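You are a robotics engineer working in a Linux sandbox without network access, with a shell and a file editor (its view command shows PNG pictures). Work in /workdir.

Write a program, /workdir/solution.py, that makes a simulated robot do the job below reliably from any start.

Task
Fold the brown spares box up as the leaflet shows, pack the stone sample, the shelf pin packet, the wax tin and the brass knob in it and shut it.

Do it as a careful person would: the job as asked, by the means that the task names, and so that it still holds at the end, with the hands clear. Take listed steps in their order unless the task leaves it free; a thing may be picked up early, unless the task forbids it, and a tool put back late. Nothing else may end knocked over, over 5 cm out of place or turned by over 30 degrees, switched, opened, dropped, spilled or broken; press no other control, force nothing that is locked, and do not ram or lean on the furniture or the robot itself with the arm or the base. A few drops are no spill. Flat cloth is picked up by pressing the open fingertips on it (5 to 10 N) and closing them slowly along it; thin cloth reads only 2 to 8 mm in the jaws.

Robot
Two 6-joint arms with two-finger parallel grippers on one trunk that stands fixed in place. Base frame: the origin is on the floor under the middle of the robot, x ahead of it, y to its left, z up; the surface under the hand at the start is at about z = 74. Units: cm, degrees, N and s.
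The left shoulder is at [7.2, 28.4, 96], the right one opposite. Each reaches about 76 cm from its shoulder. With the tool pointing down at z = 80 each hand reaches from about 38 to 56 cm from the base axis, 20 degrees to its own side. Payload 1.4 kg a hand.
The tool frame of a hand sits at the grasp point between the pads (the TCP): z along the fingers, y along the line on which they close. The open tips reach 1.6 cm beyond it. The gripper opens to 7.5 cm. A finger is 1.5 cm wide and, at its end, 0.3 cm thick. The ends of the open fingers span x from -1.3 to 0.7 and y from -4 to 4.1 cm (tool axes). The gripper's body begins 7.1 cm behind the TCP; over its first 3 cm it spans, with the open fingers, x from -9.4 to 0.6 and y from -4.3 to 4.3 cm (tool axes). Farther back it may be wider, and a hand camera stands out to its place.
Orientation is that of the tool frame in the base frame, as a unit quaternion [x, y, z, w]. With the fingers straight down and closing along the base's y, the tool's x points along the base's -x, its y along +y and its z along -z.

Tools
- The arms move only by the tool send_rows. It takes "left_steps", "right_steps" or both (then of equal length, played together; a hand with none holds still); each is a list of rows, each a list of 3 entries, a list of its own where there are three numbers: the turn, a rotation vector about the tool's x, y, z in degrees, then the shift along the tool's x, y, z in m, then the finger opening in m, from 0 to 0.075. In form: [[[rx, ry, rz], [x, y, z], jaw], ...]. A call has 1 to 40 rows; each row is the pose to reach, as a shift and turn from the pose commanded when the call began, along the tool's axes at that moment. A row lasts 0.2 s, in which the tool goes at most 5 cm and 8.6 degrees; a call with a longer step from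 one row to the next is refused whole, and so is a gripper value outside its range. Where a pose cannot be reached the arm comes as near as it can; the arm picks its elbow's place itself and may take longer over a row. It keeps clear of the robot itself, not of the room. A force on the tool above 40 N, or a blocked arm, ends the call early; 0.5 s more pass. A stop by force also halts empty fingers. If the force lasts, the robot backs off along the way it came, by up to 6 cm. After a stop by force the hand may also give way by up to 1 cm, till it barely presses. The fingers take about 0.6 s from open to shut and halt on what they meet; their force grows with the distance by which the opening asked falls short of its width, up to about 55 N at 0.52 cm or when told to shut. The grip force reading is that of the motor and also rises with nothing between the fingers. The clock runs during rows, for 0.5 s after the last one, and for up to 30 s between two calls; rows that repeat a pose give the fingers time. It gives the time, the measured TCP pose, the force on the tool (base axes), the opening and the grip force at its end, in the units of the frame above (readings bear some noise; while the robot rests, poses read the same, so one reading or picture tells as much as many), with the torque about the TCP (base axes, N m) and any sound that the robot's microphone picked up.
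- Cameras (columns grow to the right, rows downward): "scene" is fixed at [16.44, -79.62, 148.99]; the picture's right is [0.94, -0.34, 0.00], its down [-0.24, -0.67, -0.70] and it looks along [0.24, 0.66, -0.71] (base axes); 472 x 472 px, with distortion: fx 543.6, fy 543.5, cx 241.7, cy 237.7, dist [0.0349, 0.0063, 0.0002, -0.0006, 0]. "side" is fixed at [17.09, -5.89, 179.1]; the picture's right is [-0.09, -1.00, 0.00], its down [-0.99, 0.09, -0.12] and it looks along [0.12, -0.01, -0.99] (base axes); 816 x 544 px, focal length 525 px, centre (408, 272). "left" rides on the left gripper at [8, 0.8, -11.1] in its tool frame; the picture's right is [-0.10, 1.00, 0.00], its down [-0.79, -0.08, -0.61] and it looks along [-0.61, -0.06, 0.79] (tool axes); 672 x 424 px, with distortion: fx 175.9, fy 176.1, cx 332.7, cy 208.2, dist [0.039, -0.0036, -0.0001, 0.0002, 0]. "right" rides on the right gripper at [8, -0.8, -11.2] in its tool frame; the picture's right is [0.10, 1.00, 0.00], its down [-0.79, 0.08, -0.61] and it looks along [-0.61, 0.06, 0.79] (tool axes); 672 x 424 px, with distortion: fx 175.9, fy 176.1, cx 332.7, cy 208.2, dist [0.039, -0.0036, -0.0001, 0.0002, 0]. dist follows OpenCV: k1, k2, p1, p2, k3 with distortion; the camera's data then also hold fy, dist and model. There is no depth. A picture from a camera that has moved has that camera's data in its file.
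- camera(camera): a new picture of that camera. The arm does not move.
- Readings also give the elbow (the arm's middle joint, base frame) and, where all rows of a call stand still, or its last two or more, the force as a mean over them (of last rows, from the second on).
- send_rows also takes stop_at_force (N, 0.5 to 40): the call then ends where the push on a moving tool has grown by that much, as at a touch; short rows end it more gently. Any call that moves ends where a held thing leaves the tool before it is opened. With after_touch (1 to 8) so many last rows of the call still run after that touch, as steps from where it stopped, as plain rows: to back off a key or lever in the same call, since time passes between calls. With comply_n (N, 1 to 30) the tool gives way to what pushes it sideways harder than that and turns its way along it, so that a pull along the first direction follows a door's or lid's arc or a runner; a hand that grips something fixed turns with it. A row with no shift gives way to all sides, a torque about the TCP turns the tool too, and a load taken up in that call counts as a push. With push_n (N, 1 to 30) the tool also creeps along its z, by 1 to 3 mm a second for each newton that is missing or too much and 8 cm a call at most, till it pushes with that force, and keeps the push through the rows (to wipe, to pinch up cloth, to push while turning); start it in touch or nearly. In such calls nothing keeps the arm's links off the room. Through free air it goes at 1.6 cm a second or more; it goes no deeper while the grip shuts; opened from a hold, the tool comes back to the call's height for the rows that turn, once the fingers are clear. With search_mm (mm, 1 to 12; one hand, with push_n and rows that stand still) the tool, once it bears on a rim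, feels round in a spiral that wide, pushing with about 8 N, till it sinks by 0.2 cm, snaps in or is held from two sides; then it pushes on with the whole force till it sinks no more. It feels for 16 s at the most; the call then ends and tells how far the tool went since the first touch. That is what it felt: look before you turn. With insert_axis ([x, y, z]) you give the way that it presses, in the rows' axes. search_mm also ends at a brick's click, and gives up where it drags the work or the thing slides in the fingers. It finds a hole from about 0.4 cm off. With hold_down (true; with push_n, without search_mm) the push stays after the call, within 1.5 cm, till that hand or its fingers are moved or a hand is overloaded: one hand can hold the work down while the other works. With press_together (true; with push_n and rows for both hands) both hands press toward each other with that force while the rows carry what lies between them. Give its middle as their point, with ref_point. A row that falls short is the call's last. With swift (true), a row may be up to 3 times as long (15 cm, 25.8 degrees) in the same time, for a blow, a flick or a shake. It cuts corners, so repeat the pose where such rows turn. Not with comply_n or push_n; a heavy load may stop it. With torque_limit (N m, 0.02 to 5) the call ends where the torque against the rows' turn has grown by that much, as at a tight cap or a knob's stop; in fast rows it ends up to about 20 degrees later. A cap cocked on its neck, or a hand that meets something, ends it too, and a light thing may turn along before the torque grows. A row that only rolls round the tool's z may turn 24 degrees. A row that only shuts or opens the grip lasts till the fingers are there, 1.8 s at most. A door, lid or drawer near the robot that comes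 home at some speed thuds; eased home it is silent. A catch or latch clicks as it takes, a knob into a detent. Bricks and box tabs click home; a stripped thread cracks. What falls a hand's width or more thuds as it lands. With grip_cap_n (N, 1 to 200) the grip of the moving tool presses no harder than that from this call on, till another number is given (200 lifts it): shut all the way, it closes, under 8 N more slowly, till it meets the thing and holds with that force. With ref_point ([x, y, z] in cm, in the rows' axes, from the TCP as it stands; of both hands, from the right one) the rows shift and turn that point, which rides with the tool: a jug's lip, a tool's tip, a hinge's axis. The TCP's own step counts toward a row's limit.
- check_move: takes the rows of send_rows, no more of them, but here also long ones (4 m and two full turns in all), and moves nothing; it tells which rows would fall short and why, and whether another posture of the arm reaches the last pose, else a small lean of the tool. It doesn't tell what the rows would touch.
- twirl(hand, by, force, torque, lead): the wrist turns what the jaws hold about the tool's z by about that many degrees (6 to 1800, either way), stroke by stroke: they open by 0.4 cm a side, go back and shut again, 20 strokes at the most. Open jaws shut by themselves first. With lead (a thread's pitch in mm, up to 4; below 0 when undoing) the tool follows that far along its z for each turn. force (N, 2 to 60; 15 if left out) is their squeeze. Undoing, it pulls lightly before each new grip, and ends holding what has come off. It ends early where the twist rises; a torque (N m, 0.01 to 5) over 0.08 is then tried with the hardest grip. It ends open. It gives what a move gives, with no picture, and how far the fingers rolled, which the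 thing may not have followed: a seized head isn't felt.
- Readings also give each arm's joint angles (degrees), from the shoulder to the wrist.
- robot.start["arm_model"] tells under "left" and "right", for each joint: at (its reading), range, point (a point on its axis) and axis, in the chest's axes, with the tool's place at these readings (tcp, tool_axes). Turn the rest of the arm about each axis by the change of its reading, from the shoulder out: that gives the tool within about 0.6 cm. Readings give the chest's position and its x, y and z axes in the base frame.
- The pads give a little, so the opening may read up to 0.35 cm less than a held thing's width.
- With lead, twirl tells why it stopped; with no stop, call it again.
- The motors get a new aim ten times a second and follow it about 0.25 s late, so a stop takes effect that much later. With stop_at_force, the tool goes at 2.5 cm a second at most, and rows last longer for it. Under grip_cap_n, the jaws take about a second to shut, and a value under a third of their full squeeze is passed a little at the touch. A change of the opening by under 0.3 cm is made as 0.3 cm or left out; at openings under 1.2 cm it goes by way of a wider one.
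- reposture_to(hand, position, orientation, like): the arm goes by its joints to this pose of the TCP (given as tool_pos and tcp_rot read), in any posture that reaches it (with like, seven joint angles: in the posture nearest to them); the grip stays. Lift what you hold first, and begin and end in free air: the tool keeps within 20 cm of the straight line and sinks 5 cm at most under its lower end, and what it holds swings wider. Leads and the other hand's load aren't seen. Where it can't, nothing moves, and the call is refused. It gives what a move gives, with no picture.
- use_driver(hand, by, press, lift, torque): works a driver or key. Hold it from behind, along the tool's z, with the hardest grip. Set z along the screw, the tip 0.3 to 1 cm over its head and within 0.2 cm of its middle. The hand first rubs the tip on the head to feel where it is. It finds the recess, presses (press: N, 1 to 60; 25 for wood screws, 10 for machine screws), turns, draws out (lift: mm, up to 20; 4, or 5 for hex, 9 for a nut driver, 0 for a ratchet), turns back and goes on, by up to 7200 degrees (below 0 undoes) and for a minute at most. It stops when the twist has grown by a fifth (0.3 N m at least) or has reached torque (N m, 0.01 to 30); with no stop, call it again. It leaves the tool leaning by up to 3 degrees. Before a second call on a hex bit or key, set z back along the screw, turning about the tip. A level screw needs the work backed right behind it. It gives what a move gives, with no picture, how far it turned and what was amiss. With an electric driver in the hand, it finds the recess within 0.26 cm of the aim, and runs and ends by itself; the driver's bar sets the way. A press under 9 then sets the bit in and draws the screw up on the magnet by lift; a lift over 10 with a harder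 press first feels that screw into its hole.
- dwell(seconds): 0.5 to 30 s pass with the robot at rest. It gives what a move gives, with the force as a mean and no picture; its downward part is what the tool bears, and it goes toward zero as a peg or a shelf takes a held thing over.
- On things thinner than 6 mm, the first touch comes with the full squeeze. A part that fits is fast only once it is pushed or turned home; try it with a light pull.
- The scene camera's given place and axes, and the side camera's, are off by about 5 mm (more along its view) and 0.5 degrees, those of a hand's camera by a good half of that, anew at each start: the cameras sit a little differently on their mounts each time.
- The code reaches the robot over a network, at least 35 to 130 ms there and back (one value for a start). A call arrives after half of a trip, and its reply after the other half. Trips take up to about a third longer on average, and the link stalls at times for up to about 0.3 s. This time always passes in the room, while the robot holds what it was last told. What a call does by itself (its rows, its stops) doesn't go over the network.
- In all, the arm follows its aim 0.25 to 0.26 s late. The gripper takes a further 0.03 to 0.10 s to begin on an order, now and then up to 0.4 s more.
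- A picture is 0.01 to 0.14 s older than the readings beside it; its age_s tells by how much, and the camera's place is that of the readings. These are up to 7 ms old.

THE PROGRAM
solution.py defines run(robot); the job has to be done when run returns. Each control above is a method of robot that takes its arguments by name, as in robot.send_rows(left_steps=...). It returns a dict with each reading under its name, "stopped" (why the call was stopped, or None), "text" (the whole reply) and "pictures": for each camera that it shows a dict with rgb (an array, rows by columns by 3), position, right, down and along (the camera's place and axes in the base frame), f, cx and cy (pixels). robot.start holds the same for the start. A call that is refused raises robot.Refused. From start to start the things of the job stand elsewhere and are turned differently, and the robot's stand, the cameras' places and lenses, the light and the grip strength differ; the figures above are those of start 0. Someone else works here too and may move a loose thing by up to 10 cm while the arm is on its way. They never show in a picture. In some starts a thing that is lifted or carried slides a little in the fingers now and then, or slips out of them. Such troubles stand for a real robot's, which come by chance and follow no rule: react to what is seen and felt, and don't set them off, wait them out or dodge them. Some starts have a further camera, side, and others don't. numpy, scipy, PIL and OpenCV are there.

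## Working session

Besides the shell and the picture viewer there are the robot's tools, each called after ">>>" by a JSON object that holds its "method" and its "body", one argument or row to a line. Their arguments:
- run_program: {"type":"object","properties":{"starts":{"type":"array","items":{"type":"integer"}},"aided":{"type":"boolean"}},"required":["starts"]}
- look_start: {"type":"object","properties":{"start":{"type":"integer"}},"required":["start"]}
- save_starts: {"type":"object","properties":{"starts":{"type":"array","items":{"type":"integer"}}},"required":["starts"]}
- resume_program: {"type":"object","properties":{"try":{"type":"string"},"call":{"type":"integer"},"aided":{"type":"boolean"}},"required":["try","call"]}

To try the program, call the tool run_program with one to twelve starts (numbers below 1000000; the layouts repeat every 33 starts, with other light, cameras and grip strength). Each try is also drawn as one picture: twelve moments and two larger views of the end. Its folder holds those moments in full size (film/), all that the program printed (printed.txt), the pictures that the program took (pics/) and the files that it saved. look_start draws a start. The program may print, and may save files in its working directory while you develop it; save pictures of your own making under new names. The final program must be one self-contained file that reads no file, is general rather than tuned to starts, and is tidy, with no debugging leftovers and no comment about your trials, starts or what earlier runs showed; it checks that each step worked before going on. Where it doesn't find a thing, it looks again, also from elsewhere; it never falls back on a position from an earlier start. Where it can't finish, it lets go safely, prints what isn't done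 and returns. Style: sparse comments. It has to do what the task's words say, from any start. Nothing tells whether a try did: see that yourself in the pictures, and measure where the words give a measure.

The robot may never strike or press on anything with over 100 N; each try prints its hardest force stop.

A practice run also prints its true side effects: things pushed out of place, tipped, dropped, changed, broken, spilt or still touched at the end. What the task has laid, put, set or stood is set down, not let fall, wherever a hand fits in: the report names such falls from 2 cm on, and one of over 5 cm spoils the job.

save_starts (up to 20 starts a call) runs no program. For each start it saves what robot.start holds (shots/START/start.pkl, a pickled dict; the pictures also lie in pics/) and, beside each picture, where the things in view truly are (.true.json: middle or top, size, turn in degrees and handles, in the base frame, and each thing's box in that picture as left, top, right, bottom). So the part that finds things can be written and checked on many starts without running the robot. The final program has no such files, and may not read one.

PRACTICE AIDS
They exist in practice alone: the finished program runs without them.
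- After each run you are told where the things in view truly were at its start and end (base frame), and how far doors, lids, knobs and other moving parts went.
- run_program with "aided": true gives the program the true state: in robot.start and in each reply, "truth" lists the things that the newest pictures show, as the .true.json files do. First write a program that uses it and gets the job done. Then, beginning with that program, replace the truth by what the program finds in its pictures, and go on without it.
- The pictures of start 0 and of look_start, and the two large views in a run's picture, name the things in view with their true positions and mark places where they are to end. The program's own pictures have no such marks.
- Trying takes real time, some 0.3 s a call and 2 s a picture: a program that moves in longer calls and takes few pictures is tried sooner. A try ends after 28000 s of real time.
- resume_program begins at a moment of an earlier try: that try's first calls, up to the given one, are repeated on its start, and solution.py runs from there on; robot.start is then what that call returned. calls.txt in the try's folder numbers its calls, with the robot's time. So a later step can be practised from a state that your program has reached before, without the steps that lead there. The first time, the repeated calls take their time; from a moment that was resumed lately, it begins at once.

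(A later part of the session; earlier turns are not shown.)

```bash
cd /workdir; cat dev/harness.py dev/dry2.py dev/exp.py dev/fake.py S.sh L.sh dev/mk.sh
```

```text
# dev harness: logs against the truth, saves shots and states, resumes
import sys,pickle,glob,time,traceback,inspect,numpy as np,os
sys.path.insert(0,'/workdir/dev')
import job
from tools import *
from scipy.spatial import cKDTree
LOG=None; PROXY=[]
def log(*a):
    print(*a,file=LOG,flush=True)
class Proxy:
    def __init__(s,r): s.r=r; s.n=0; s.truth={}; s.shown={}; s.t=0; s.start=r.start; s.Refused=r.Refused; s.take(r.start,False); s.pic=None
    def take(s,r,say=True):
        for t in r.get('truth') or []: s.truth[t['name'].replace('brown spares box ','')]=t
        s.t=r.get('t',s.t)
        if say:
            for l in r.get('text','').split('\n'):
                if 'out of reach' in l or l and not l.startswith(('left','right','chest','t:','taken','stopped: N','picture')): log('   >>',l[:230])
        if r.get('pictures'): s.pic=r['pictures']
        return r
    def __getattr__(s,k):
        f=getattr(s.r,k)
        def g(*a,**kw): s.n+=1; return s.take(f(*a,**kw))
        return g
def where():
    for f in inspect.stack(0)[2:]:
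        if f.filename.endswith(('job.py','exp.py')) and f.function not in ('move','carry','settle','reaches','move_both','go','views','shoot','<listcomp>','<dictcomp>','<lambda>','locate','tour','look','take_card','let_go','shut_on_card'): return f'{f.function}:{f.lineno}'
    return '?'
def true_str(c,every=False):
    T=c.robot.truth
    if 'brown spares box' not in T: return ''
    t=T['brown spares box']; A=true_angles(T); old=c.robot.shown
    ch=[n for n in A if (abs(A[n])>2 if every else abs(A[n]-old.get(n,0))>=2)]
    c.robot.shown={**old,**{n:A[n] for n in ch}}
    return f"| {t['centre'][0]},{t['centre'][1]},{wrap(t['yaw']+90):.0f}"+(f" t{t['tilt']}" if t['tilt'] else '')+' '+fmt(A,ch)
def v1(v): return ','.join(f'{x:.1f}' for x in v)
def pts(P,jaw):
    import arm as old
    return apply(P,old.grip_pts(round(jaw*2)/2)[0])
def patch():
    C=job.Cell; mb=C.move_both; sh=C.shoot; pl=C.plan; wt=C.wait
    def plan(c,ways,*a):
        rows=pl(c,ways,*a); gap=99; low=99
        if a[1]==10: return rows
        for r in rows[::2]+rows[-1:]:
            P={h:(r[h][0],r[h][2]) if h in r else (c.arms[h].aim,c.arms[h].jaw) for h in HANDS}
            W={h:pts(*P[h]) for h in HANDS}; gap=min(gap,cKDTree(W['left']).query(W['right'])[0].min()); low=min(low,*[W[h][:,2].min()-74 for h in r])
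        if gap<2.5: log('   NEAR',where(),round(gap,1))
        if low<-1.3: log('   TABLE',where(),round(low,1))
        return rows
    def move_both(c,ways,*a,**k):
        try: mb(c,ways,*a,**k)
        finally:
            R=c.box[:3,:3].T
            if not any(f.function=='tour' for f in inspect.stack(0)[:3]):
                log(f'{c.robot.n} {where()}',*[f"{h[0].upper()} {v1(c.tip(h))} e{v1(-R@c.arms[h].miss())} w{c.arms[h].width:.2f} F{(R@c.arms[h].force).round().astype(int)}" for h in ways],true_str(c))
    def wait(c,s): wt(c,s); log(f'{c.robot.n} wait {s}',true_str(c))
    def shoot(c,cam):
        s=sh(c,cam); R=c.robot; s.view.n=R.n
        pickle.dump(dict(p=R.pic[cam],cam=cam,shot=s._replace(view=None),camera=s.view.camera,white=s.view.white,arms=c.arms,box=c.box,angles=c.angles,truth=dict(R.truth),where=where()),open(f'p{R.n:03d}.pkl','wb'))
        return s
    C.plan=plan; C.move_both=move_both; C.shoot=shoot; C.wait=wait
    lo=job.locate
    def locate(c,*a,**k):
        r=lo(c,*a,**k); compare(c,where(),list(a[1]),r); return r
    job.locate=locate
    ft=job.find_thing
    def find_thing(v,n,*a):
        r=ft(v,n,*a); t=PROXY[0].truth.get(n) if PROXY else None
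        log('   THING',n.split()[-1],None if r is None else f'{v1(r[:2,3])},{yaw_of(r):.0f}',*([] if t is None or r is None else ['err',v1(r[:2,3]-t['centre'][:2]),0 if THINGS[n].round else round(wrap(yaw_of(r)-t['yaw']-90,180))]))
        return r
    job.find_thing=find_thing
def compare(c,tag,names=(),sup=None):
    T=c.robot.truth; s=f'{c.robot.n} SEEN {tag} {v1(c.box[:2,3])},{yaw_of(c.box):.1f}'
    A={}
    if 'brown spares box' in T:
        D=inv(true_box(T))@c.box; A=true_angles(T); s+=f' err {v1(D[:2,3])},{yaw_of(D):.1f}'
    if isinstance(sup,dict): g=sum(sup.values()); s+=f' sup {g[0]:.0f}/{g[1]:.0f}'
    log(s,*[f"{short(n)}:{c.angles[n]:.0f}[{A.get(n,np.nan):.0f}]"+(f"({sup[n][0]:.0f}/{sup[n][1]:.0f})" if isinstance(sup,dict) else '') for n in names])
def save(c,name):
    pickle.dump(dict({k:v for k,v in c.__dict__.items() if k not in('robot','shots')},_n=c.robot.n,_truth=c.robot.truth),open(name+'.st','wb'))
    log(f'STATE {name} call {c.robot.n} t {c.robot.t:.0f}',true_str(c,True))
def load(R,run,name):
    if isinstance(run,int): run=f'{run:03d}'
    k=os.path.basename(os.getcwd()).split('_')[1]
    fs=glob.glob(f'/workdir/runs/{run}_{k}/{name}.st') or glob.glob(f'/workdir/runs/{run}*/{name}.st')
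    d=pickle.load(open(fs[0],'rb')); c=job.Cell.__new__(job.Cell); R.n=d.pop('_n'); R.truth={**d.pop('_truth'),**R.truth}; c.__dict__.update(d); c.robot=R
    return c
def run(robot,first=None,last=None,resume=None,exp=None):
    global LOG
    LOG=open('log.txt','w'); patch(); R=Proxy(robot); PROXY.append(R); t0=time.time()
    c=load(R,*resume) if resume else job.Cell(R)
    names=[s[0] for s in job.STEPS]
    i0=names.index(first) if first else (names.index(resume[1])+1 if resume and resume[1] in names else 0); i1=names.index(last)+1 if last else len(names)
    try:
        for s in job.STEPS[i0:i1] if last or not exp else []:
            (job.carry_out(c,s) if hasattr(job,'carry_out') else s[1](c)); compare(c,s[0]); save(c,s[0])
        if exp: exp(c); save(c,'exp')
    except Exception as e:
        log(' <- '.join(f'{f.name}:{f.lineno}' for f in traceback.extract_tb(e.__traceback__)[:0:-1]),repr(e)); print('FAILED',repr(e)[:150]); save(c,'fail')
        try: c.views()
        except Exception: pass
    log(f'END t {R.t:.0f} real {time.time()-t0:.0f} calls {R.n}')
# dry run of the fold steps: python3 dry2.py first last cx [cy yaw]
from fake import *
AFTER={'sideR':{'right side':87,'right front ear':-10,'right back ear':-10},'sideL':{'left side':87,'left front ear':-10,'left back ear':-10},
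 'earsL':{'left front ear':85,'left back ear':84},'earsR':{'right front ear':85,'right back ear':84},'tip':{'front':24},'crease':{'top':85,'inner':4},
 'roll':{'front':90,'top':92,'inner':87,'left front ear':90,'right front ear':90,'left side':90,'right side':90},'back':{'back':30,'lid':5},
 'wings':{'back':61,'lid':34,'flap':65,'left wing':90,'right wing':90},'shut':{'back':88,'lid':94,'flap':87}}
cur={}
def locate(c,v,s):
    c.angles.update(cur); return {n:np.array([10.,10]) for n in NAMES}
job.locate=locate
mb=job.Cell.move_both
def move_both(c,w,*a,**k):
    mb(c,w,*a,**k)
    for h in w:
        if c.arms[h].width<.1: c.arms[h].width=getattr(c,'held',0) or .15
job.Cell.move_both=move_both
def go(first,last,cx,cy=0,yaw=0,verbose=False):
    c=dry_cell(flat(cx,cy,yaw)); c.limit=cx+29.85; job.ready(c); names=[s[0] for s in job.STEPS]
    for s in job.STEPS[:names.index(last)+1]:
        if names.index(s[0])<names.index(first): c.angles.update(AFTER.get(s[0],{})); continue
        cur.clear(); cur.update(AFTER.get(s[0],{})); t=c.robot.t
        try: s[1](c,*s[2:]); print(s[0],round(c.robot.t-t),*sorted(set(warnings())))
        except Trouble as e:
            print(s[0],'!!',e,[f'{f.name}:{f.lineno}' for f in traceback.extract_tb(e.__traceback__) if f.filename.endswith('job.py') and f.name not in('move','move_both','plan','solve')]); warnings(); c.angles.update(cur)
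            c2=dry_cell(c.box,c.angles); c2.limit=c.limit; c=c2; job.ready(c)
    return c
if __name__=='__main__': go(sys.argv[1],sys.argv[2],*map(float,sys.argv[3:]))
from harness import *
from job import *
def rep(c,t):
    A=true_angles(c.robot.truth); f,w,i=A['front'],A['top'],A['inner']
    log('   ',t,f,w,i,'foot x %.2f z %.2f'%(-6.95-5.25*cos(f)-.46*cos(f+w)-5.1*cos(f+w+i),.08+5.25*sin(f)+.46*sin(f+w)+5.1*sin(f+w+i)),'clicks',c.clicks)
def exp(c):
    h='left'; c.relax(h)
    f=lambda z,j,p=0,y=3:astride(h,-6.65,z,j,0,p,y)
    c.move(h,f(1.7,2.4),f(.6,2.4),hold=1); rep(c,'open')
    c.move(h,f(.8,1.4),f(1.4,.6),f(1.9,0),speed=.3,hold=3,grip_cap_n=25); rep(c,'closed')
    for cap in (12,):
        c.move(h,f(1.9,0),hold=2,grip_cap_n=cap); rep(c,f'cap {cap}')
        for z in (1.2,.6,0,-.5):
            c.move(h,f(z,0),speed=.3,hold=1); rep(c,f'{z}')
    c.move(h,f(.6,0),f(.6,3),hold=1); rep(c,'open')
# ideal robot for dry runs: checks reach, steps and the hands' gap
import harness,sys
from harness import *
from truths import start
class Fake:
    Refused=RuntimeError
    def __init__(s): s.start=start(23); s.n=0; s.t=0; s.truth={}
def dry_cell(box,angles={},quiet=True):
    c=job.Cell(Fake()); c.box=box; c.angles=dict(angles); c.limit=62
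    def sync():
        for a in c.arms.values(): a.q=a.q_sent; a.reading=a.chain(a.q)[0]; a.width=a.jaw
    def send_rows(**k):
        for h in HANDS:
            rows=k.get(h+'_steps')
            if not rows: continue
            P=[np.eye(4)]+[pose(turn(r[0]),np.array(r[1])*100) for r in rows]
            m=np.max([apart(a,b) for a,b in zip(P,P[1:])],0)
            if m[0]>5 or m[1]>8.6: log('   STEP',where(),m)
            n=len(rows)
        c.robot.t+=.2*n+.6; c.robot.n+=1
        return dict(stopped=None,text='')
    c.robot.send_rows=send_rows; c.robot.reposture_to=lambda **k:dict(text='')
    def dwell(seconds): c.robot.t+=seconds; return dict(text='')
    c.robot.dwell=dwell
    c.note=lambda r:(sync(),r)[1]; c.shoot=lambda cam:job.Shot(cam,None,None,None,None); c.calibrate=lambda s:None
    for h in HANDS: c.jump(h,pose(DOWN,(30,SIDE[h]*20,97)))
    sync(); return c
class Out:
    def __init__(s): s.l=[]; s.b=''
    def write(s,t):
        s.b+=t
        if t.endswith('\n'): s.l.append(s.b.strip()); s.b=''
    def flush(s): pass
harness.LOG=Out(); harness.patch()
def warnings():
    w=[l for l in harness.LOG.l if l.startswith(('NEAR','TABLE','STEP'))]; harness.LOG.l=[]; return w
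#!/bin/sh
# S.sh 'args': stub solution calling the harness
/workdir/dev/mk.sh
cat > /workdir/solution.py <<X
import sys
sys.path.insert(0,'/workdir/dev')
import harness
$2
def run(robot): harness.run(robot,$1)
X
#!/bin/sh
# L.sh run [pattern]: logs of a run
for d in /workdir/runs/$1*; do echo "== $(basename $d)"; grep -E "${2:-.}" $d/log.txt | cut -c1-${3:-200}; done
#!/bin/sh
cat /workdir/src/[a-z]_*.py > /workdir/dev/job.py
```

```bash
cd /workdir; grep -n "^def " dev/steps.py; sed -n '/^def back/,$p' dev/steps.py
```

```text
3:def calibrate(b):
11:def hold(b,h,R,p,z=-0.6):
13:def release(b,h,up=10):
15:def side(b,h,top=152):
26:def grasp(z,wide,p):
29:def on(panel,G,jaw=None,back=0,**ang):
31:def grab_side(b,h,x=-1,s=87):
34:def let_go(b,h,jaw=3,up=7):
36:def ear(b,h,e,a0,top,wait):
44:def about(R,p): p=np.array(p,float); return T(R,p-R@p)
45:def side_pose(h,x,s,D=np.eye(4),pitch=0,jaw=0,back=0):
47:def tool_pitch(b,h): z=(inv(b.B)@b.now(h))[:3,2]; return round(np.degrees(np.arctan2(z[0],-z[2])),1)
48:def front(b,o,top=55):
55:def xz(h,x,z,jaw,which,pitch=0,y=3,roll=18):
58:def precrease(b,h):
70:def roll(b,h):
81:def hold_side(b,o,s=88):
83:def say(b): print([l for l in b.last['text'].split('\n') if not l.startswith(('left','right','chest','t:'))])
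84:def roll2(b,h):
94:def back(b,o,cx=33,cy=-4,yaw=37,top=92):
101:def lid_grip(h,bw,jaw=0,away=0,t=-33,lid=5):
103:def lid_up(b,h,bw):
106:def flap(b,h,y=5,roll=35):
115:def wing(b,h,top=180):
122:def top_grip(b,h,y=5.5,roll=35):
124:def top_pose(h,bw,lid,jaw=0,away=0):
126:def hinge(b,h,top=66):
133:def stop(b,o):
136:def shut(b,h):
146:def wall_grip(b,o,y=6):
149:def flap_pose(h,bw,lid,fl,jaw=0,away=0,y=3.5,roll=22):
151:def hinge2(b,h,top=66,fold=120):
162:def pack(b):
169:def shut2(b,h):
def back(b,o,cx=33,cy=-4,yaw=37,top=92):
    f=lambda a=0,D=np.eye(4),**k:side_pose(o,2,88,D@T(None,[0,0,min(a/25,.7)])@about(Ry(a),(6.95,0,0)),52,**k)
    b.mv(o,f(jaw=4,back=7)); b.mv(o,f(jaw=4),f(),hold=3,v=2,grip_cap_n=200); b.upd(); b.rep(o,'grip')
    D=inv(b.B)@T(Rz(yaw),[cx,cy,74]); b.mv(o,*[f(35*k,interp(np.eye(4),D,k)) for k in np.linspace(.1,1,10)],v=1.5); b.B=b.B@D; b.rep(o,'slid')
    b.mv(o,*[f(a) for a in np.linspace(40,top,9)]); b.wait(4); b.rep(o,'tip')
    b.mv(o,*[f(a) for a in np.linspace(top,35,8)]); b.B=T(None,[4,0,0])@b.B; b.mv(o,*[f(a) for a in np.linspace(30,2,6)],hold=1); b.rep(o,'down')
    b.mv(o,f(2,jaw=3),hold=2); release(b,o,9); b.upd(); b.rep(o,'free')
def lid_grip(h,bw,jaw=0,away=0,t=-33,lid=5):
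    g=SG[h]; P=frames({'back':bw-lid,'lid':lid})['lid']@grasp((sn(t),-g*cs(t),0),(1,0,0),(18.7,g*8.5,.08))@T(None,[0,0,-away]); return (P[:3,:3],P[:3,3],jaw)
def lid_up(b,h,bw):
    P=lid_grip(h,bw,5,8); b.mv(h,(ori(h,40,10),(10,19,12),5),P); b.mv(h,lid_grip(h,bw,5),v=2); b.rep(h,'at'); b.mv(h,lid_grip(h,bw),hold=3,grip_cap_n=200); b.rep(h,'pinch'); b.pic(h,'g1')
    b.mv(h,*[lid_grip(h,a) for a in np.linspace(bw,70,6)[1:]],hold=1); b.rep(h,'up'); b.B=T(None,[34,0,74]); b.mv(h,lid_grip(h,90),v=1.5,w=4,hold=1); b.trim(h); b.mv(h,lid_grip(h,90),hold=1); b.rep(h,'upright'); b.pic('scene','g2')
def flap(b,h,y=5,roll=35):
    X,Z=6.87,18.5
    near=lambda x,z,j,p=0:xz(h,X+x,Z+z,j,-1,p,y,roll)
    arc=lambda a,r=3.1:near(-r*sn(a),r*cs(a)+.3,float(np.clip(r*sn(min(a,90))+1.5,1.5,4.5)))
    P=near(2.2,3,1.5); b.mv(h,(P[0],P[1]+[0,SG[h]*9,0],1.5)); b.mv(h,P); b.rep(h,'behind')
    for A in ((0,15,30,45),(60,75,90),(105,120),(135,150)):
        b.mv(h,*[arc(a) for a in A],v=1,js=.6); b.rep(h,f'a{A[-1]}'); print('  holder',(b.now(other(h))-b.at[other(h)][0])[:3,3]); b.trim(h,.7,1.5)
    b.pic(h,'g3')
    b.mv(h,near(-1,-2.9,2.5),near(-.3,-3,0),v=1,js=.6,hold=3); b.rep(h,'pinch'); b.off[h]*=0; b.mv(h,near(0,-3,0)); b.pic('scene','g4')
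def wing(b,h,top=180):
    g=SG[h]; X=6.87
    f=lambda a,r=3.1,z=14:(Ry(-np.interp(a,[60,150],[0,20]))@ori(h,45,0,90),(X-r*sn(a),g*(9.75+r*cs(a)),z),0)
    b.mv(h,(f(0)[0],(X+2.5,g*19,19),0)); b.mv(h,f(-35,4)); b.rep(h,'behind')
    for A in ((-10,10,25,45),(60,75,90),(105,120,135),(150,165,top)):
        b.mv(h,*[f(a) for a in A],v=1); b.rep(h,f'a{A[-1]}'); print('  holder',(b.now(other(h))-b.at[other(h)][0])[:3,3])
    b.wait(4); b.pic('scene','w'+h); b.mv(h,f(160),f(130),f(100),f(70),f(60,5),(f(0)[0],(X-3,g*19,21),0),v=1.5); b.rep(h,'rest')
def top_grip(b,h,y=5.5,roll=35):
    P=xz(h,6.75,15.6,3,0,0,y,roll); b.mv(h,(P[0],P[1]+[0,SG[h]*11,8],3),(P[0],P[1]+P[0]@[0,0,-7],3)); b.mv(h,P,(P[0],P[1],0),hold=3,grip_cap_n=200); b.rep(h,'top grip')
def top_pose(h,bw,lid,jaw=0,away=0):
    P=frames({'back':bw,'lid':lid})['lid']@inv(frames({'back':90})['lid'])@T(*xz(h,6.75,15.6,0,0,0,5.5,35)[:2])@T(None,[0,0,-away]); return (P[:3,:3],P[:3,3],jaw)
def hinge(b,h,top=66):
    b.B=T(None,[39,0,74]); b.mv(h,top_pose(h,85,5),v=1.5); b.rep(h,'out')
    for l in (25,45,top): b.mv(h,*[top_pose(h,90,a) for a in np.linspace(l-15,l,4)]); b.rep(h,f'l{l}')
    b.wait(3); b.pic('scene','h1')
    b.mv(h,*[top_pose(h,90-44*k,top-(top-37)*k) for k in np.linspace(.1,.6,7)]); b.rep(h,'back'); b.B=T(None,[36.5,0,74])
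    b.mv(h,*[top_pose(h,90-44*k,top-(top-37)*k) for k in np.linspace(.7,1,4)],v=1.5,hold=1); b.rep(h,'back')
    b.mv(h,top_pose(h,46,37,7),js=.7,hold=1); b.rep(h,'open'); p=top_pose(h,46,37)[1]; R=ori(h,45,0,90); b.mv(h,(R,p+[0,1.5*SG[h],4.2],7),(R,p+[0,10*SG[h],4.5],7)); b.upd(); b.rep(h,'free'); b.pic('scene','h2')
def stop(b,o):
    f=lambda x,z:xz(o,x,z,0,0,20,6,40)
    b.mv(o,(f(0,0)[0],(-9,SG[o]*17,12),0),f(-8.6,7),f(-8.4,2.2),f(-7.5,2.2)); b.rep(o,'stop')
def shut(b,h):
    g=SG[h]
    def f(bw,lid,s,gap=.5,y=7):
        p=(frames({'back':bw,'lid':lid})['lid']@[12.2+s,g*y,-gap,1])[:3]; return (ori(h,np.interp(bw+lid,[100,170],[50,30]),0,90),p,0)
    b.mv(h,(f(0,0,0)[0],(13,g*20,17),0),f(38,30,7,2.5,16)); b.mv(h,f(38,30,7,2.5)); b.rep(h,'behind')
    for A in (((45,32),(55,35),(65,38)),((75,40),(85,42),(90,46)),((90,52),(90,58),(90,64)),((90,68),(90,72),(90,76)),((90,80),(90,84)),((90,88),(90,92))):
        b.mv(h,*[f(bw,l,np.interp(l,[40,90],[7,10])) for bw,l in A],v=1); b.rep(h,str(A[-1])); say(b)
        if A[-1][1] in (64,76): b.pic(other(h),f's{A[-1][1]}')
    b.mv(h,f(90,90,10,2),f(90,90,11.5,2,2)); b.rep(h,'off'); b.pic(other(h),'s3')
    b.mv(h,f(90,90,11.5,-.3,2),v=1,hold=2); b.rep(h,'press'); say(b); b.mv(h,f(90,90,11.5,8,2)); b.wait(5); b.rep(h,'end'); b.pic('scene','s4')
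def wall_grip(b,o,y=6):
    f=lambda z,j:xz(o,-6.65,z,j,0,0,y,35)
    b.mv(o,(f(0,0)[0],(-6.65,SG[o]*17,13),5),f(9,5)); b.mv(o,f(2.8,5),f(2.8,0),hold=3,v=2,grip_cap_n=30); b.rep(o,'wall')
def flap_pose(h,bw,lid,fl,jaw=0,away=0,y=3.5,roll=22):
    P=frames({'back':bw,'lid':lid,'flap':fl})['flap']@inv(frames({'back':90})['flap'])@T(*xz(h,6.87,19.6,0,0,0,y,roll)[:2])@T(None,[0,0,-away]); return (P[:3,:3],P[:3,3],jaw)
def hinge2(b,h,top=66,fold=120):
    o=other(h); b.B=T(None,[39,0,74]); b.mv(h,top_pose(h,85,5),v=1.5); b.rep(h,'out')
    b.mv(h,*[top_pose(h,90,a) for a in np.linspace(10,top,10)]); b.wait(3); b.rep(h,'hinge')
    b.mv(h,*[top_pose(h,90-30*k,top-(top-40)*k) for k in np.linspace(.1,.6,6)]); b.B=T(None,[36,0,74])
    b.mv(h,*[top_pose(h,90-30*k,top-(top-40)*k) for k in np.linspace(.7,1,4)],v=1.5,hold=1); b.rep(h,'back'); wall_grip(b,o)
    b.mv(h,top_pose(h,60,40,1.2),flap_pose(h,60,40,0,1.2),flap_pose(h,60,40,0),hold=3,v=2); b.rep(h,'flap'); 
    f=lambda k,**kw:flap_pose(h,60-25*k,40-22*k,fold*k,**kw)
    for K in ((.1,.2,.3,.4,.5),(.6,.7,.8,.9,1)): b.mv(h,*[f(k) for k in K]); b.rep(h,f'k{K[-1]}')
    b.wait(3); b.pic('scene','h1'); b.mv(h,*[flap_pose(h,35+9*k,18+14*k,fold*(1-.42*k)) for k in (.25,.5,.75,1)]); b.rep(h,'back')
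    b.mv(h,flap_pose(h,44,32,.58*fold,2.5),flap_pose(h,44,32,.58*fold,2.5,6)); let_go(b,o,3,8); b.upd(); b.rep(h,'free'); b.pic('scene','h2')
ITEMS={'stone sample':('left',0,90,(2.3,4.4),25,5),'wax tin':('right',0,90,(2.3,-4.8),15,5),'shelf pin packet':('left',0,0,(-2.9,3.8),8,5.4),'brass knob':('right',0,0,(-2.9,-3.8),15,3.4)}
def pack(b):
    for n,(h,_,yaw,xy,cap,w) in ITEMS.items():
        t=b.truth[n]; p=(inv(b.B)@[*t['centre'],1])[:3]; by=np.degrees(np.arctan2(b.B[1,0],b.B[0,0])); o=other(h)
        a=(t['yaw']-by+90+SG[h]*40+90)%180-90-SG[h]*40 if 'tin' not in n and 'knob' not in n else 0
        R=Rz(a)@DOWN; b.mv(h,(R,(p[0],p[1],12),7.5),(R,(p[0],p[1],4),7.5),hold=1); b.trim(h); b.mv(h,(R,(p[0],p[1],3),7.5),hold=1); b.mv(h,(R,(p[0],p[1],.5),7.5),v=.6,hold=1); b.mv(h,(R,(p[0],p[1],.5),0),hold=4,grip_cap_n=cap); b.rep(h,n)
        b.off[h]*=0; Q=ori(h,0,0,yaw); b.mv(h,(R,(p[0],p[1],9),0),(R,(-3,SG[h]*20,9),0),(Q,(-2,SG[h]*14,9),0),(Q,(xy[0]-1.5,xy[1],9),0),(Q,(*xy,4),0),hold=1); b.trim(h); b.mv(h,(Q,(*xy,.55),0),v=1.5,hold=1); b.rep(h,'down')
        b.mv(h,(Q,(*xy,.55),w+.9),hold=2); b.mv(h,(Q,(xy[0],xy[1],8),w+.9),(Q,(-3,SG[h]*10,10),w+.9),(Q,(-4,SG[h]*20,14),w+.9)); b.off[h]*=0; print(n,(inv(b.B)@[*b.truth[n]['centre'],1])[:3])
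def shut2(b,h):
    g=SG[h]; o=other(h)
    def f(bw,lid,s=10.5,gap=.45,y=2.5):
        p=(frames({'back':bw,'lid':lid})['lid']@[12.2+s,g*y,-gap,1])[:3]; return (ori(h,45,np.interp(bw+lid,[80,120],[8,-8]),90),p,0)
    t=lambda x,z:xz(o,x,z,0,0,32,1,50)
    b.mv(h,(f(0,0)[0],(14,g*20,17),0),f(40,30,10.5,2.5,16)); b.mv(h,f(40,30,10.5,2.5)); b.rep(h,'behind')
    for A in (((45,32),(55,35),(65,38)),((75,40),(85,42),(90,46)),((90,52),(90,58),(90,64))):
        b.mv(h,*[f(bw,l) for bw,l in A],v=1); b.rep(h,str(A[-1]))
    b.upd(); b.trim(h); b.mv(h,f(90,64),hold=1); b.rep(h,'hold')
    b.mv(o,(t(0,0)[0],(-10,-g*12,14),0),t(-9.5,10.5)); b.pic(o,'s1')
    for x,z in ((-7,9.2),(-5.8,8.6),(-5.2,8.5)): b.mv(o,t(x,z),v=1); b.rep(o,f'tuck {x}'); b.trim(o,.7,1.2)
    b.pic(o,'s2')
    for l,x,z in ((70,-5.5,7.4),(76,-5.8,6.4)):
        b.rows({h:b.plan(h,[(T(None,b.off[h])@b.B@T(*f(90,l)[:2]),0)],.4,6,0),o:b.plan(o,[(T(None,b.off[o])@b.B@T(*t(x,z)[:2]),0)],.4,6,0)}); b.rep(o,f'l{l}')
    b.mv(h,f(90,79),hold=1); b.rep(h,'79'); b.off[o]*=0; b.mv(o,t(-7.4,7.6),(xz(o,0,0,0,0,15,1,50)[0],(-7,-g*14,12),0)); b.pic(o,'s3')
    for l in (85,90,93): b.mv(h,f(90,l),v=1,hold=1); b.rep(h,f'{l}')
    b.off[h]*=0; b.mv(h,f(90,90,10.5,12)); b.wait(1); b.rep(h,'off'); b.wait(20); b.rep(h,'end'); b.pic(o,'s4')
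```

```bash
cd /workdir; cat dev/aid.py; cat dev/tools.py
```

```text
from base import *
from flatfit import *
class Aid(Bot):
    def __init__(s,robot):
        Bot.__init__(s,robot); s.E={h:np.eye(4) for h in HANDS}; s.B=None
        if os.path.exists(os.environ.get('ST','/nonexistent')): pass
    def boxT(s):
        t=s.truth['brown spares box']; yaw=t['yaw']+90
        return T(Rz(yaw),[*t['centre'][:2],74.0])
    def calib(s,h,name=None):
        p=s.pic(h,name); c=Cam(p); M=s.meas(h); Tc0=M@s.E[h]@inv(M)@c.T
        Tc,n,sd=fit_flat(c,s.boxT(),Tc0)
        Mt=Tc@inv(c.T)@M; s.E[h]=inv(M)@Mt
        print('calib',h,n,'%.2f'%sd,s.E[h][:3,3],np.degrees(logR(s.E[h][:3,:3])))
    def true(s,h): return s.meas(h)@s.E[h]
    def tip(s,h): return (inv(s.B)@s.true(h)@[0,0,1.6,1])[:3]
    def W(s,h,R,p):
        return s.B@T(R,p)@T(None,[0,0,-1.6])@inv(s.E[h])
    def chk(s,h,P):
        q,e=s.kin[h].ik(P,s.q(h))
        if e>0.05: print('UNREACH',h,P[:3,3],q,e)
        return e<0.05
    def mv(s,h,R,*ps,**kw):
        Ps=[s.W(h,R,p) for p in ps]
        if not all(s.chk(h,P) for P in Ps): raise SystemExit
        return s.go(h,*Ps,**kw)
    def rep(s,h,tag=''):
        t=s.truth['brown spares box']
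        print(tag,h[0],'tip',s.tip(h),'err',s.B[:3,:3].T@s.err(h)[0],'F',s.B[:3,:3].T@s.force(h),t['centre'],t['yaw'],t['tilt'],'|',' '.join(a for a in s.angles().split() if not a.endswith(':0') and not a.endswith(':-0')))
    def state(s,name): pickle.dump(dict(cmd=s.cmd,jaw=s.jaw,E=s.E,B=s.B,n=s.n),open(name+'.st','wb')); print('state',name,'call',s.n)
    def restore(s,run,name):
        import glob
        s.__dict__.update(pickle.load(open(glob.glob(f'/workdir/runs/{run:03d}_*')[0]+f'/{name}.st','rb')))
DOWN=Ry(180)
def ang(b,n): return b.truth.get(n,{}).get('now',np.nan)
import sys,pickle,glob,time,numpy as np,cv2
sys.path.insert(0,'/workdir/dev')
import job
from job import *
np.set_printoptions(precision=2,suppress=True,linewidth=170)
TN={'front wall':'front','wall top':'top','inner wall':'inner','back wall':'back','lid flap':'flap','left lid wing':'left wing','right lid wing':'right wing'}
def true_box(truth):
    t=truth['brown spares box']; return flat(*t['centre'][:2],t['yaw']+90)
def true_angles(truth): return {TN.get(n,n):t['now'] for n,t in truth.items() if 'now' in t}
def short(n): return ''.join(w[0] for w in n.split()).upper() if ' ' in n else n
def fmt(A,names=None): return ' '.join(f'{short(n)}:{A.get(n,0):.0f}' for n in (names if names is not None else A))
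def draw(view,pic,box,angles):
    K=np.array([[view.f[0],0,view.centre[0]],[0,view.f[1],view.centre[1]],[0,0,1]])
    im=cv2.undistort(np.ascontiguousarray(pic['rgb'][:,:,::-1]),K,np.array(pic.get('dist',np.zeros(5)),float))
    im[view.known<.5]=im[view.known<.5]//2+np.uint8([40,0,0])
    if box is not None:
        e=visible_edges(view,placed(box,angles))
        for p,r in zip(e.pixel,e.rim): cv2.circle(im,(int(p[0]*16),int(p[1]*16)),16,(0,255,0) if r else (255,255,0),-1,cv2.LINE_AA,4)
    return im
def sheet(ims,cols,out='/workdir/v/a.png',scale=1):
    h=max(i.shape[0] for i in ims);w=max(i.shape[1] for i in ims)
    ims=[cv2.copyMakeBorder(i,0,h-i.shape[0],0,w-i.shape[1],0) for i in ims]
    while len(ims)%cols: ims.append(np.zeros_like(ims[0]))
    S=np.vstack([np.hstack(ims[i:i+cols]) for i in range(0,len(ims),cols)])
    if scale!=1: S=cv2.resize(S,None,fx=scale,fy=scale,interpolation=cv2.INTER_CUBIC if scale>1 else cv2.INTER_AREA)
    cv2.imwrite(out,S)
def shots(run,pat=None):
    out=[]
    for f in sorted(glob.glob(f'/workdir/runs/{run}*/p[0-9]*.pkl')):
        d=pickle.load(open(f,'rb')); d['file']=f; d['n']=int(f.split('/p')[-1][:-4])
        if pat is None or (d['n'] in pat if not isinstance(pat,str) else d['where'].startswith(pat)): out.append(d)
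    return out
def view_of(d,arms=None,scene=None):
    hid=[BEAM]; A=d['arms']
    if arms:
        for h in HANDS: A[h].errors=arms[h].errors
    for h,a in A.items():
        g,l=a.silhouette(); hid+=g if h==d['cam'] else g+l
    s=d['shot']; cam=d['camera']
    if arms: cam=nudged(s.nominal,scene) if d['cam']=='scene' else A[d['cam']].true_camera(s.q,s.reading,s.nominal,A[d['cam']].errors)
    return View(d['p'],cam,hid,d['white'])
def state(run,name): return pickle.load(open(glob.glob(f'/workdir/runs/{run}*/{name}.st')[0],'rb'))
def show(run,ns,cols=3,scale=.7,model='true'):
    ims=[]
    for d in shots(run,ns):
        v=view_of(d); T=d['truth']
        im=draw(v,d['p'],*((None,0) if not model else (true_box(T),true_angles(T)) if model=='true' else (d['box'],d['angles'])))
        cv2.putText(im,f"{d['file'].split('/')[-2][9:]} {d['n']} {d['where']}",(3,16),0,.55,(0,255,255),1); ims.append(im[:424])
    sheet(ims,cols,scale=scale)
```

View /workdir/start0/pics/000_scene.png

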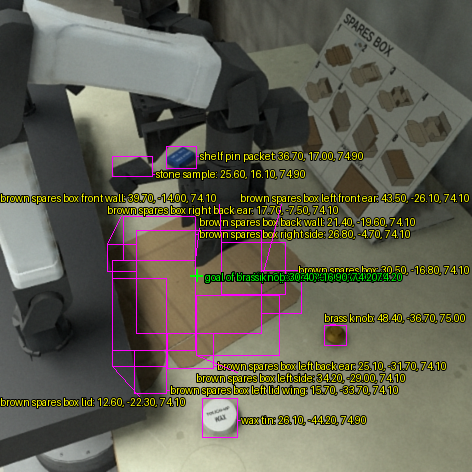

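```bash
cd /workdir; ls v | head -50; ls runs | tail -30; ls runs/036*; grep -v "^$" runs/036*/printed.txt | cut -c1-190 | tail -45
```

```text
a.png
all_scene0.png
all_scene1.png
all_side0.png
all_side1.png
b.png
blank.npy
s0_left.png
s0_right.png
s0_scene.png
s0_side.png
026_start23
027_start23
028_start23
029_start23
030_start23
031_start23
032_start23
033_start23
034_start23
035_start23
036_start23
037_start23
038_start23
039_start23
040_start0
040_start13
040_start19
040_start24
040_start27
041_start13
042_start27
043_start5
044_start0
044_start1
044_start27
045_start27
046_start27
047_start27
048_start27
049_start27
calls.txt
film
film.png
packed.st
pics
printed.txt
s1.pkl
s2.pkl
s3.pkl
s4.pkl
shut.st
solution.py
stone sample l [-6.6 27.2  0.3] e [-0.   0.  -0.2] 5.0 [-1  0  0] [36.3, 0.0] -91 0 | BW:38 LLW:91 lid:34 RLW:88 LF:65
down l [2.  4.7 0.7] e [-0.3  0.3  0.2] 5.0 [-1 -1  5] [36.3, 0.0] -91 0 | BW:38 LLW:91 lid:34 RLW:88 LF:65
stone sample [1.82 4.63 1.1 ]
wax tin r [ 15.7 -18.5   0.3] e [ 0.1  0.1 -0.2] 4.9 [ 1 -1  3] [36.3, 0.0] -91 0 | BW:38 LLW:91 lid:34 RLW:88 LF:65
down r [ 2.1 -5.   0.6] e [-0.2 -0.2  0.1] 4.9 [-3 -3  5] [36.3, 0.0] -91 0 | BW:38 LLW:91 lid:34 RLW:88 LF:65
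wax tin [ 2.09 -5.06  1.1 ]
shelf pin packet l [ 5.9 30.9  0.4] e [ 0.  -0.1 -0.1] 5.3 [0 0 2] [36.3, 0.0] -91 0 | BW:38 LLW:91 lid:34 RLW:88 LF:65
down l [-3.4  4.   0.9] e [-0.5  0.2  0.3] 5.3 [ 0 -1  8] [36.3, 0.0] -91 0 | BW:38 LLW:91 lid:34 RLW:88 LF:65
shelf pin packet [-3.77  4.13  1.1 ]
brass knob r [  6.7 -22.2   0.4] e [ 0.2  0.2 -0.1] 3.3 [0 0 2] [36.3, 0.0] -91 0 | BW:38 LLW:91 lid:34 RLW:88 LF:65
down r [-3.1 -3.9  0.7] e [-0.2 -0.1  0.1] 3.3 [3 0 8] [36.3, 0.0] -91 0 | BW:38 LLW:91 lid:34 RLW:88 LF:65
brass knob [-3.03 -4.05  1.2 ]
STATE packed call 235
behind l [17.1  2.4 12.6] e [ 0.1 -0.1  0.1] 0.0 [-6  3  0] [36.4, -0.4] -94 0 | BW:40 LLW:91 lid:40 RLW:88 LF:65
(65, 38) l [ 7.3  2.6 14.9] e [-0.   0.1 -0.3] 0.0 [ 5 -2  1] [36.4, -0.4] -94 0 | BW:63 LLW:91 lid:44 RLW:88 LF:65
(90, 46) l [-0.2  2.6 12.9] e [ 0.1  0.1 -0.1] 0.0 [4 0 0] [36.4, -0.4] -94 0 | BW:63 LLW:91 lid:54 RLW:88 LF:65
(90, 64) l [-2.2  2.6 10.4] e [ 0.   0.1 -0. ] 0.0 [ 4 -1  0] [36.4, -0.4] -94 0 | BW:90 LLW:91 lid:64 RLW:88 LF:65
hold l [-2.3  2.4 10.5] e [-0.  -0.1  0.1] 0.0 [-3  1  1] [36.4, -0.4] -94 0 | BW:90 LLW:91 lid:63 RLW:88 LF:65
tuck -7 r [-7.  -0.8  9.8] e [0.  0.2 0.6] 0.0 [-2 -1  1] [36.4, -0.4] -94 0 | BW:90 LLW:91 lid:64 RLW:88 LF:71
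tuck -5.8 r [-6.  -0.9  8.8] e [-0.2  0.1  0.2] 0.0 [-3 -2  2] [36.4, -0.4] -94 0 | BW:90 LLW:91 lid:69 RLW:88 LF:92
tuck -5.2 r [-5.3 -0.9  8.5] e [-0.1  0.1  0. ] 0.0 [-3 -2  2] [36.4, -0.4] -94 0 | BW:90 LLW:91 lid:69 RLW:88 LF:106
l70 r [-5.7 -1.2  7.2] e [-0.5 -0.2 -1.3] 0.0 [0 1 1] [36.4, -0.4] -94 0 | BW:90 LLW:91 lid:74 RLW:88 LF:103
l76 r [-6.1 -1.3  6. ] e [-0.9 -0.3 -2.5] 0.0 [-1 -1  3] [36.4, -0.4] -94 0 | BW:90 LLW:90 lid:79 RLW:88 LF:100
79 l [-3.3  2.4  7.9] e [ 0.  -0.1  0.1] 0.0 [0 1 2] [36.4, -0.4] -94 0 | BW:90 LLW:90 lid:82 RLW:88 LF:99
85 l [-3.5  2.4  6.8] e [-0.  -0.1  0.1] 0.0 [0 0 2] [36.4, -0.4] -94 0 | BW:87 LLW:90 lid:87 RLW:88 LF:92
90 l [-3.6  2.3  5.8] e [-0.  -0.2 -0. ] 0.0 [0 1 2] [36.4, -0.4] -94 0 | BW:88 LLW:90 lid:92 RLW:88 LF:89
93 l [-3.5  2.3  5.4] e [ 0.  -0.2  0.1] 0.0 [0 1 2] [36.4, -0.4] -94 0 | BW:88 LLW:90 lid:94 RLW:88 LF:87
off l [-3.6  2.6 17.4] e [-0.1  0.1 -0.1] 0.0 [ 0  0 -2] [36.4, -0.4] -94 0 | BW:88 LLW:90 lid:94 RLW:88 LF:87
end l [-3.6  2.6 17.5] e [-0.   0.1  0.1] 0.0 [ 0  0 -1] [36.4, -0.4] -94 0 | BW:88 LLW:90 lid:94 RLW:88 LF:87
STATE shut call 259
```

```bash
cd /workdir; for r in 031 032 034; do echo == $r; grep -v "^$" runs/$r*/printed.txt | grep -v holder | cut -c1-170 | tail -48; done; cat dev/exp_lid.py | head -30
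```

```text
== 031
grip l [ 2.  10.2  2.6] e [ 0.1 -0.   0. ] 0.1 [-1 -1  1] [40.6, 3.0] -93 1 | FW:90 WT:74 IW:105
slid l [ 4.8 10.   5.7] e [ 0.5 -0.2  0.1] 0.1 [-1  3  0] [34.6, -2.2] -65 34 | FW:90 WT:74 BW:26 IW:105
tip l [ 8.8 10.3  6. ] e [0.  0.1 0. ] 0.1 [-2  2  1] [38.6, -0.3] -64 81 | FW:90 WT:74 BW:76 IW:105 lid:5
down l [ 2.2 10.3  2.9] e [0.1 0.1 0.1] 0.1 [-1  1  3] [37.0, -2.7] -66 2 | FW:90 WT:74 BW:27 IW:105 lid:5
free l [2.1 9.8 9.1] e [ 0.3 -0.2  0.1] 3.0 [ 0  0 -3] [37.0, -2.7] -66 0 | FW:90 WT:74 BW:26 IW:105 lid:5
STATE back call 153
UNREACH left [20.84 15.56  6.97] [ -7.6   90.49  17.44  87.    16.02 -56.36] 6.9134546157710925
== 032
grip l [ 2.  10.2  2.6] e [0.1 0.  0. ] 0.1 [-1 -1  3] [40.6, 3.0] -93 1 | FW:90 WT:74 IW:105
slid l [ 4.9 10.   5.7] e [ 0.5 -0.2  0. ] 0.1 [0 2 0] [34.5, -2.9] -54 33 | FW:90 WT:74 BW:26 IW:105
tip l [ 9.8 10.3  5.5] e [ 0.1  0.1 -0. ] 0.1 [-2  2  1] [38.8, 0.5] -53 91 | FW:90 WT:74 BW:86 IW:105 lid:5
down l [ 2.3 10.2  3. ] e [0.2 0.1 0.2] 0.1 [0 3 3] [37.0, -3.8] -54 2 | FW:90 WT:74 BW:32 IW:105 lid:5
free l [ 2.  10.2  9. ] e [0.2 0.2 0. ] 3.0 [ 0  0 -3] [37.0, -3.8] -54 0 | FW:90 WT:74 BW:31 IW:105 lid:5
STATE back call 153
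at l [16.4  8.6  6.6] e [-0.3  0.1 -0. ] 5.1 [0 1 1] [37.0, -3.8] -54 0 | FW:90 WT:74 BW:31 IW:105
pinch l [16.6  8.4  6.5] e [-0.1 -0.1 -0.1] 0.1 [-4  1  2] [37.0, -3.8] -54 0 | FW:90 WT:74 BW:34 IW:105
up l [11.2  8.7 10.8] e [-0.2  0.2 -0.2] 0.1 [ 2 -1 -2] [36.4, -3.7] -54 1 | FW:90 WT:74 BW:64 IW:105 lid:5
upright l [ 7.4  8.4 11.7] e [-0.  -0.1 -0.1] 0.1 [-4  0  1] [33.4, 0.2] -90 1 | FW:90 WT:74 BW:80 IW:105 lid:8
STATE upright call 161
behind r [ 9.9 -4.9 22.2] e [0.1 0.1 0.7] 1.5 [-3 -1 -1] [33.4, 0.2] -90 1 | FW:90 WT:74 BW:80 IW:105 lid:8
a45 r [ 7.9 -5.  21.8] e [1.4 0.  0.8] 3.7 [6 0 3] [32.7, 0.4] -92 0 | FW:90 WT:74 BW:81 IW:105 lid:8 LF:17
a90 r [ 6.  -5.  18.9] e [-0.1  0.   0.1] 4.5 [4 0 3] [32.7, 0.4] -92 0 | FW:90 WT:74 BW:81 IW:105 lid:8 LF:95
a120 r [ 5.8 -5.  17.3] e [-0.6  0.   0.1] 4.5 [-1  0  3] [32.9, 0.3] -91 0 | FW:90 WT:74 BW:80 IW:105 lid:9 LF:116
a150 r [ 6.8 -4.9 16.1] e [-0.8  0.1  0. ] 4.5 [-4 -1  0] [33.1, 0.2] -90 0 | FW:90 WT:74 BW:80 IW:105 lid:9 LF:134
pinch r [ 6.8 -4.8 15.5] e [0.2 0.2 0. ] 0.5 [3 1 0] [33.4, 0.3] -91 0 | FW:90 WT:74 BW:81 IW:105 lid:10 LF:172
STATE flap call 171
behind l [ 8.8 13.1 14. ] e [-0.4  0.1 -0. ] 0.0 [-1  0  1] [33.4, -0.1] -91 2 | FW:90 WT:74 BW:81 IW:105 lid:9 LF:172
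a45 l [ 5.3 12.5 13.7] e [ 0.6  0.6 -0.3] 0.0 [4 3 0] [32.1, -0.9] -88 1 | FW:90 WT:74 BW:82 IW:105 LLW:12 lid:8 LF:172
a90 l [ 3.6 10.3 13.6] e [-0.2  0.5 -0.4] 0.0 [3 2 1] [32.0, -1.3] -88 1 | FW:90 WT:74 BW:81 IW:105 LLW:69 lid:10 LF:172
a135 l [ 3.9  8.3 13.3] e [-0.8  0.7 -0.7] 0.0 [ 3  1 -1] [32.7, -1.1] -90 2 | FW:90 WT:74 BW:80 IW:105 LLW:115 lid:11 LF:172
a180 l [ 6.   7.1 13.3] e [-0.9  0.5 -0.7] 0.0 [-6  2  0] [33.8, -0.7] -92 2 | FW:90 WT:74 BW:81 IW:105 LLW:149 lid:11 LF:172
rest l [ 4.1 19.1 20.9] e [ 0.2  0.1 -0.1] 0.0 [-3 -1 -1] [33.8, -0.2] -92 2 | FW:90 WT:74 BW:81 IW:105 LLW:86 lid:9 LF:172
STATE wing1 call 181
top grip l [ 6.9  5.5 15.4] e [ 0.1 -0.  -0.2] 0.6 [1 1 1] [33.6, -0.2] -91 2 | FW:90 WT:74 BW:81 IW:105 LLW:86 lid:9 LF:172
behind r [  8.7 -13.2  14.6] e [-0.5 -0.2  0.6] 0.0 [1 1 3] [33.7, -0.2] -91 2 | FW:90 WT:74 BW:82 IW:105 LLW:86 lid:9 LF:172
a45 r [  5.3 -12.7  14.3] e [ 0.7 -0.7  0.3] 0.0 [ 6 -3 -2] [32.3, 0.4] -92 1 | FW:90 WT:74 BW:82 IW:105 LLW:86 lid:8 RLW:14 LF:172
a90 r [  3.8 -10.4  14.3] e [ 0.  -0.7  0.3] 0.0 [ 4 -3  0] [32.3, 0.9] -92 1 | FW:90 WT:74 BW:82 IW:105 LLW:86 lid:9 RLW:68 LF:172
a135 r [ 4.  -8.2 14. ] e [-0.7 -0.6 -0. ] 0.0 [ 1 -1  1] [33.5, 0.7] -91 1 | FW:90 WT:74 BW:82 IW:105 LLW:86 lid:10 RLW:119 LF:172
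a180 r [ 6.2 -7.1 14. ] e [-0.7 -0.5  0. ] 0.0 [-6 -1  0] [34.5, 0.4] -90 1 | FW:90 WT:74 BW:82 IW:105 LLW:86 lid:10 RLW:153 LF:172
rest r [  3.9 -19.   21.5] e [0.  0.  0.5] 0.0 [-3  0 -1] [34.5, 0.1] -89 1 | FW:90 WT:74 BW:82 IW:105 LLW:86 lid:10 RLW:88 LF:172
STATE wing2 call 193
end l [ 7.1  9.5 21.3] e [ 0.3 -0.  -0. ] 1.5 [ 0  0 -2] [35.1, 3.5] -88 27 | FW:90 WT:74 BW:60 IW:105 LLW:86 lid:4 RLW:88 LF:161
STATE lid call 195
== 034
top grip r [ 7.  -5.6 16.1] e [ 0.2 -0.1  0.5] 0.1 [-3 -2  0] [33.3, 0.3] -91 1 | BW:80 lid:9
behind l [ 8.7 13.1 13.9] e [-0.4  0.1 -0.1] 0.0 [0 0 2] [33.3, 0.4] -92 1 | BW:80 lid:9
a45 l [ 5.6 12.7 13.7] e [ 0.9  0.8 -0.3] 0.0 [5 5 1] [31.7, -0.1] -90 1 | BW:80 LLW:19 lid:8
a90 l [ 3.6 10.4 13.5] e [-0.2  0.7 -0.5] 0.0 [ 3  2 -1] [31.6, -0.1] -90 1 | BW:78 LLW:87 lid:10
a135 l [ 3.9  8.1 13.4] e [-0.8  0.5 -0.6] 0.0 [2 0 0] [32.7, 0.0] -92 1 | BW:78 LLW:124 lid:12
a180 l [ 6.2  7.1 13.5] e [-0.6  0.4 -0.5] 0.0 [-5  2 -1] [33.5, 0.3] -92 1 | BW:79 LLW:156 lid:11
>> taken
rest l [ 4.1 19.1 20.9] e [ 0.2  0.1 -0.1] 0.0 [-3 -1 -2] [33.6, 0.3] -92 1 | BW:80 LLW:91 lid:10
top grip l [ 6.9  5.6 15.5] e [ 0.2  0.1 -0.1] 0.1 [-4  2 -1] [33.1, 0.2] -91 1 | BW:81 LLW:91 lid:8
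behind r [  8.7 -13.1  14.6] e [-0.4 -0.1  0.6] 0.0 [-1  0  1] [33.1, 0.1] -90 1 | BW:81 LLW:91 lid:8
a45 r [  5.3 -12.6  14.2] e [ 0.7 -0.7  0.2] 0.0 [ 6 -3 -1] [31.7, 0.5] -91 0 | BW:81 LLW:91 lid:8 RLW:16
a90 r [  3.7 -10.4  14.2] e [-0.1 -0.6  0.2] 0.0 [ 4 -2  0] [31.6, 0.7] -91 0 | BW:80 LLW:91 lid:8 RLW:71
a135 r [ 4.  -8.2 14. ] e [-0.7 -0.6  0. ] 0.0 [2 0 0] [32.5, 0.6] -90 0 | BW:79 LLW:91 lid:11 RLW:118
a180 r [ 6.1 -7.1 14. ] e [-0.7 -0.4 -0. ] 0.0 [-4 -1 -2] [33.5, 0.3] -89 0 | BW:80 LLW:91 lid:11 RLW:152
>> taken
rest r [  3.8 -19.   21.5] e [-0.1 -0.   0.5] 0.0 [-4  0 -1] [33.4, 0.2] -89 0 | BW:81 LLW:91 lid:10 RLW:89
STATE wings call 185
out l [ 7.1  5.6 15.6] e [-0.1  0.1  0. ] 0.1 [-6  1  0] [38.0, -0.2] -90 1 | BW:80 LLW:91 lid:9 RLW:89
hinge l [-2.6  5.6  9.3] e [-0.1  0.1 -0.1] 0.1 [1 0 3] [38.6, 0.2] -92 0 | BW:90 LLW:91 lid:66 RLW:89
back l [ 7.8  5.6 14.7] e [0.2 0.1 0. ] 0.1 [-3  2  0] [36.0, -0.1] -90 1 | BW:61 LLW:91 lid:40 RLW:89
wall r [-6.7 -5.8  3.3] e [-0.1  0.2  0.5] 0.6 [-1 -1  2] [36.1, -0.1] -91 1 | BW:61 LLW:91 lid:39 RLW:89
flap l [ 7.1  3.4 18.7] e [ 0.  -0.1  0.1] 0.1 [-4  2  0] [36.1, -0.1] -91 1 | BW:61 LLW:91 lid:41 RLW:89
k0.5 l [12.4  3.4 17.1] e [-0.4 -0.1 -0.4] 0.1 [0 0 2] [36.2, 0.0] -91 1 | BW:61 LLW:91 lid:50 RLW:89 LF:50
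k1 l [18.1  3.6 13.6] e [ 0.   0.1 -0.1] 0.1 [-2  0  3] [36.3, 0.2] -91 1 | BW:61 LLW:91 lid:37 RLW:89 LF:114
>> taken
back l [13.2  3.2 17.5] e [ 0.2 -0.3  0.4] 0.1 [ 1 -1  0] [36.4, 0.0] -91 1 | BW:61 LLW:91 lid:37 RLW:89 LF:68
free l [ 8.  6. 20.] e [14.7 16.7 10.7] 2.5 [ 3 -2 -2] [36.3, 0.0] -91 0 | BW:61 LLW:91 lid:34 RLW:88 LF:65
>> taken
STATE lid call 201
>> stops so far: 1, the hardest at 68 N
STOP stopped in row 6 (left hand): the force on the tool passed its limit at 68 N (the readings are from after the stop); the commanded pose is now the measured one
ABORT []
>> taken
from steps import *
def run(robot):
    b=Aid(robot); b.restore(27,'rolled'); b.upd(); b.hide=('LBE','RBE','LFE','RFE','LS','RS')
    b.mv('right',(ori('right'),(-5,-22,16),0))
    back(b,'left'); b.state('back'); print(list(b.truth))
    if 'dry' in __import__('sys').argv[0]: b.B=T(Rz(25),[35.6,-3,74]); bw=46; b.upd=lambda:0
    else: bw=ang(b,'back wall')
    lid_up(b,'left',bw); b.state('upright')
    flap(b,'right'); b.state('flap')
    b.off['left']*=0; let_go(b,'left',4,9); wing(b,'left'); b.state('wing1')
    top_grip(b,'left'); let_go(b,'right',1.5); wing(b,'right'); b.state('wing2')
    P=xz('left',6.75,15.6,1.5,0,0,5.5,35); let_go(b,'left',1.5); b.rep('left','end'); b.pic('scene','end'); b.state('lid')
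```

View /workdir/runs/034_start23/film.png

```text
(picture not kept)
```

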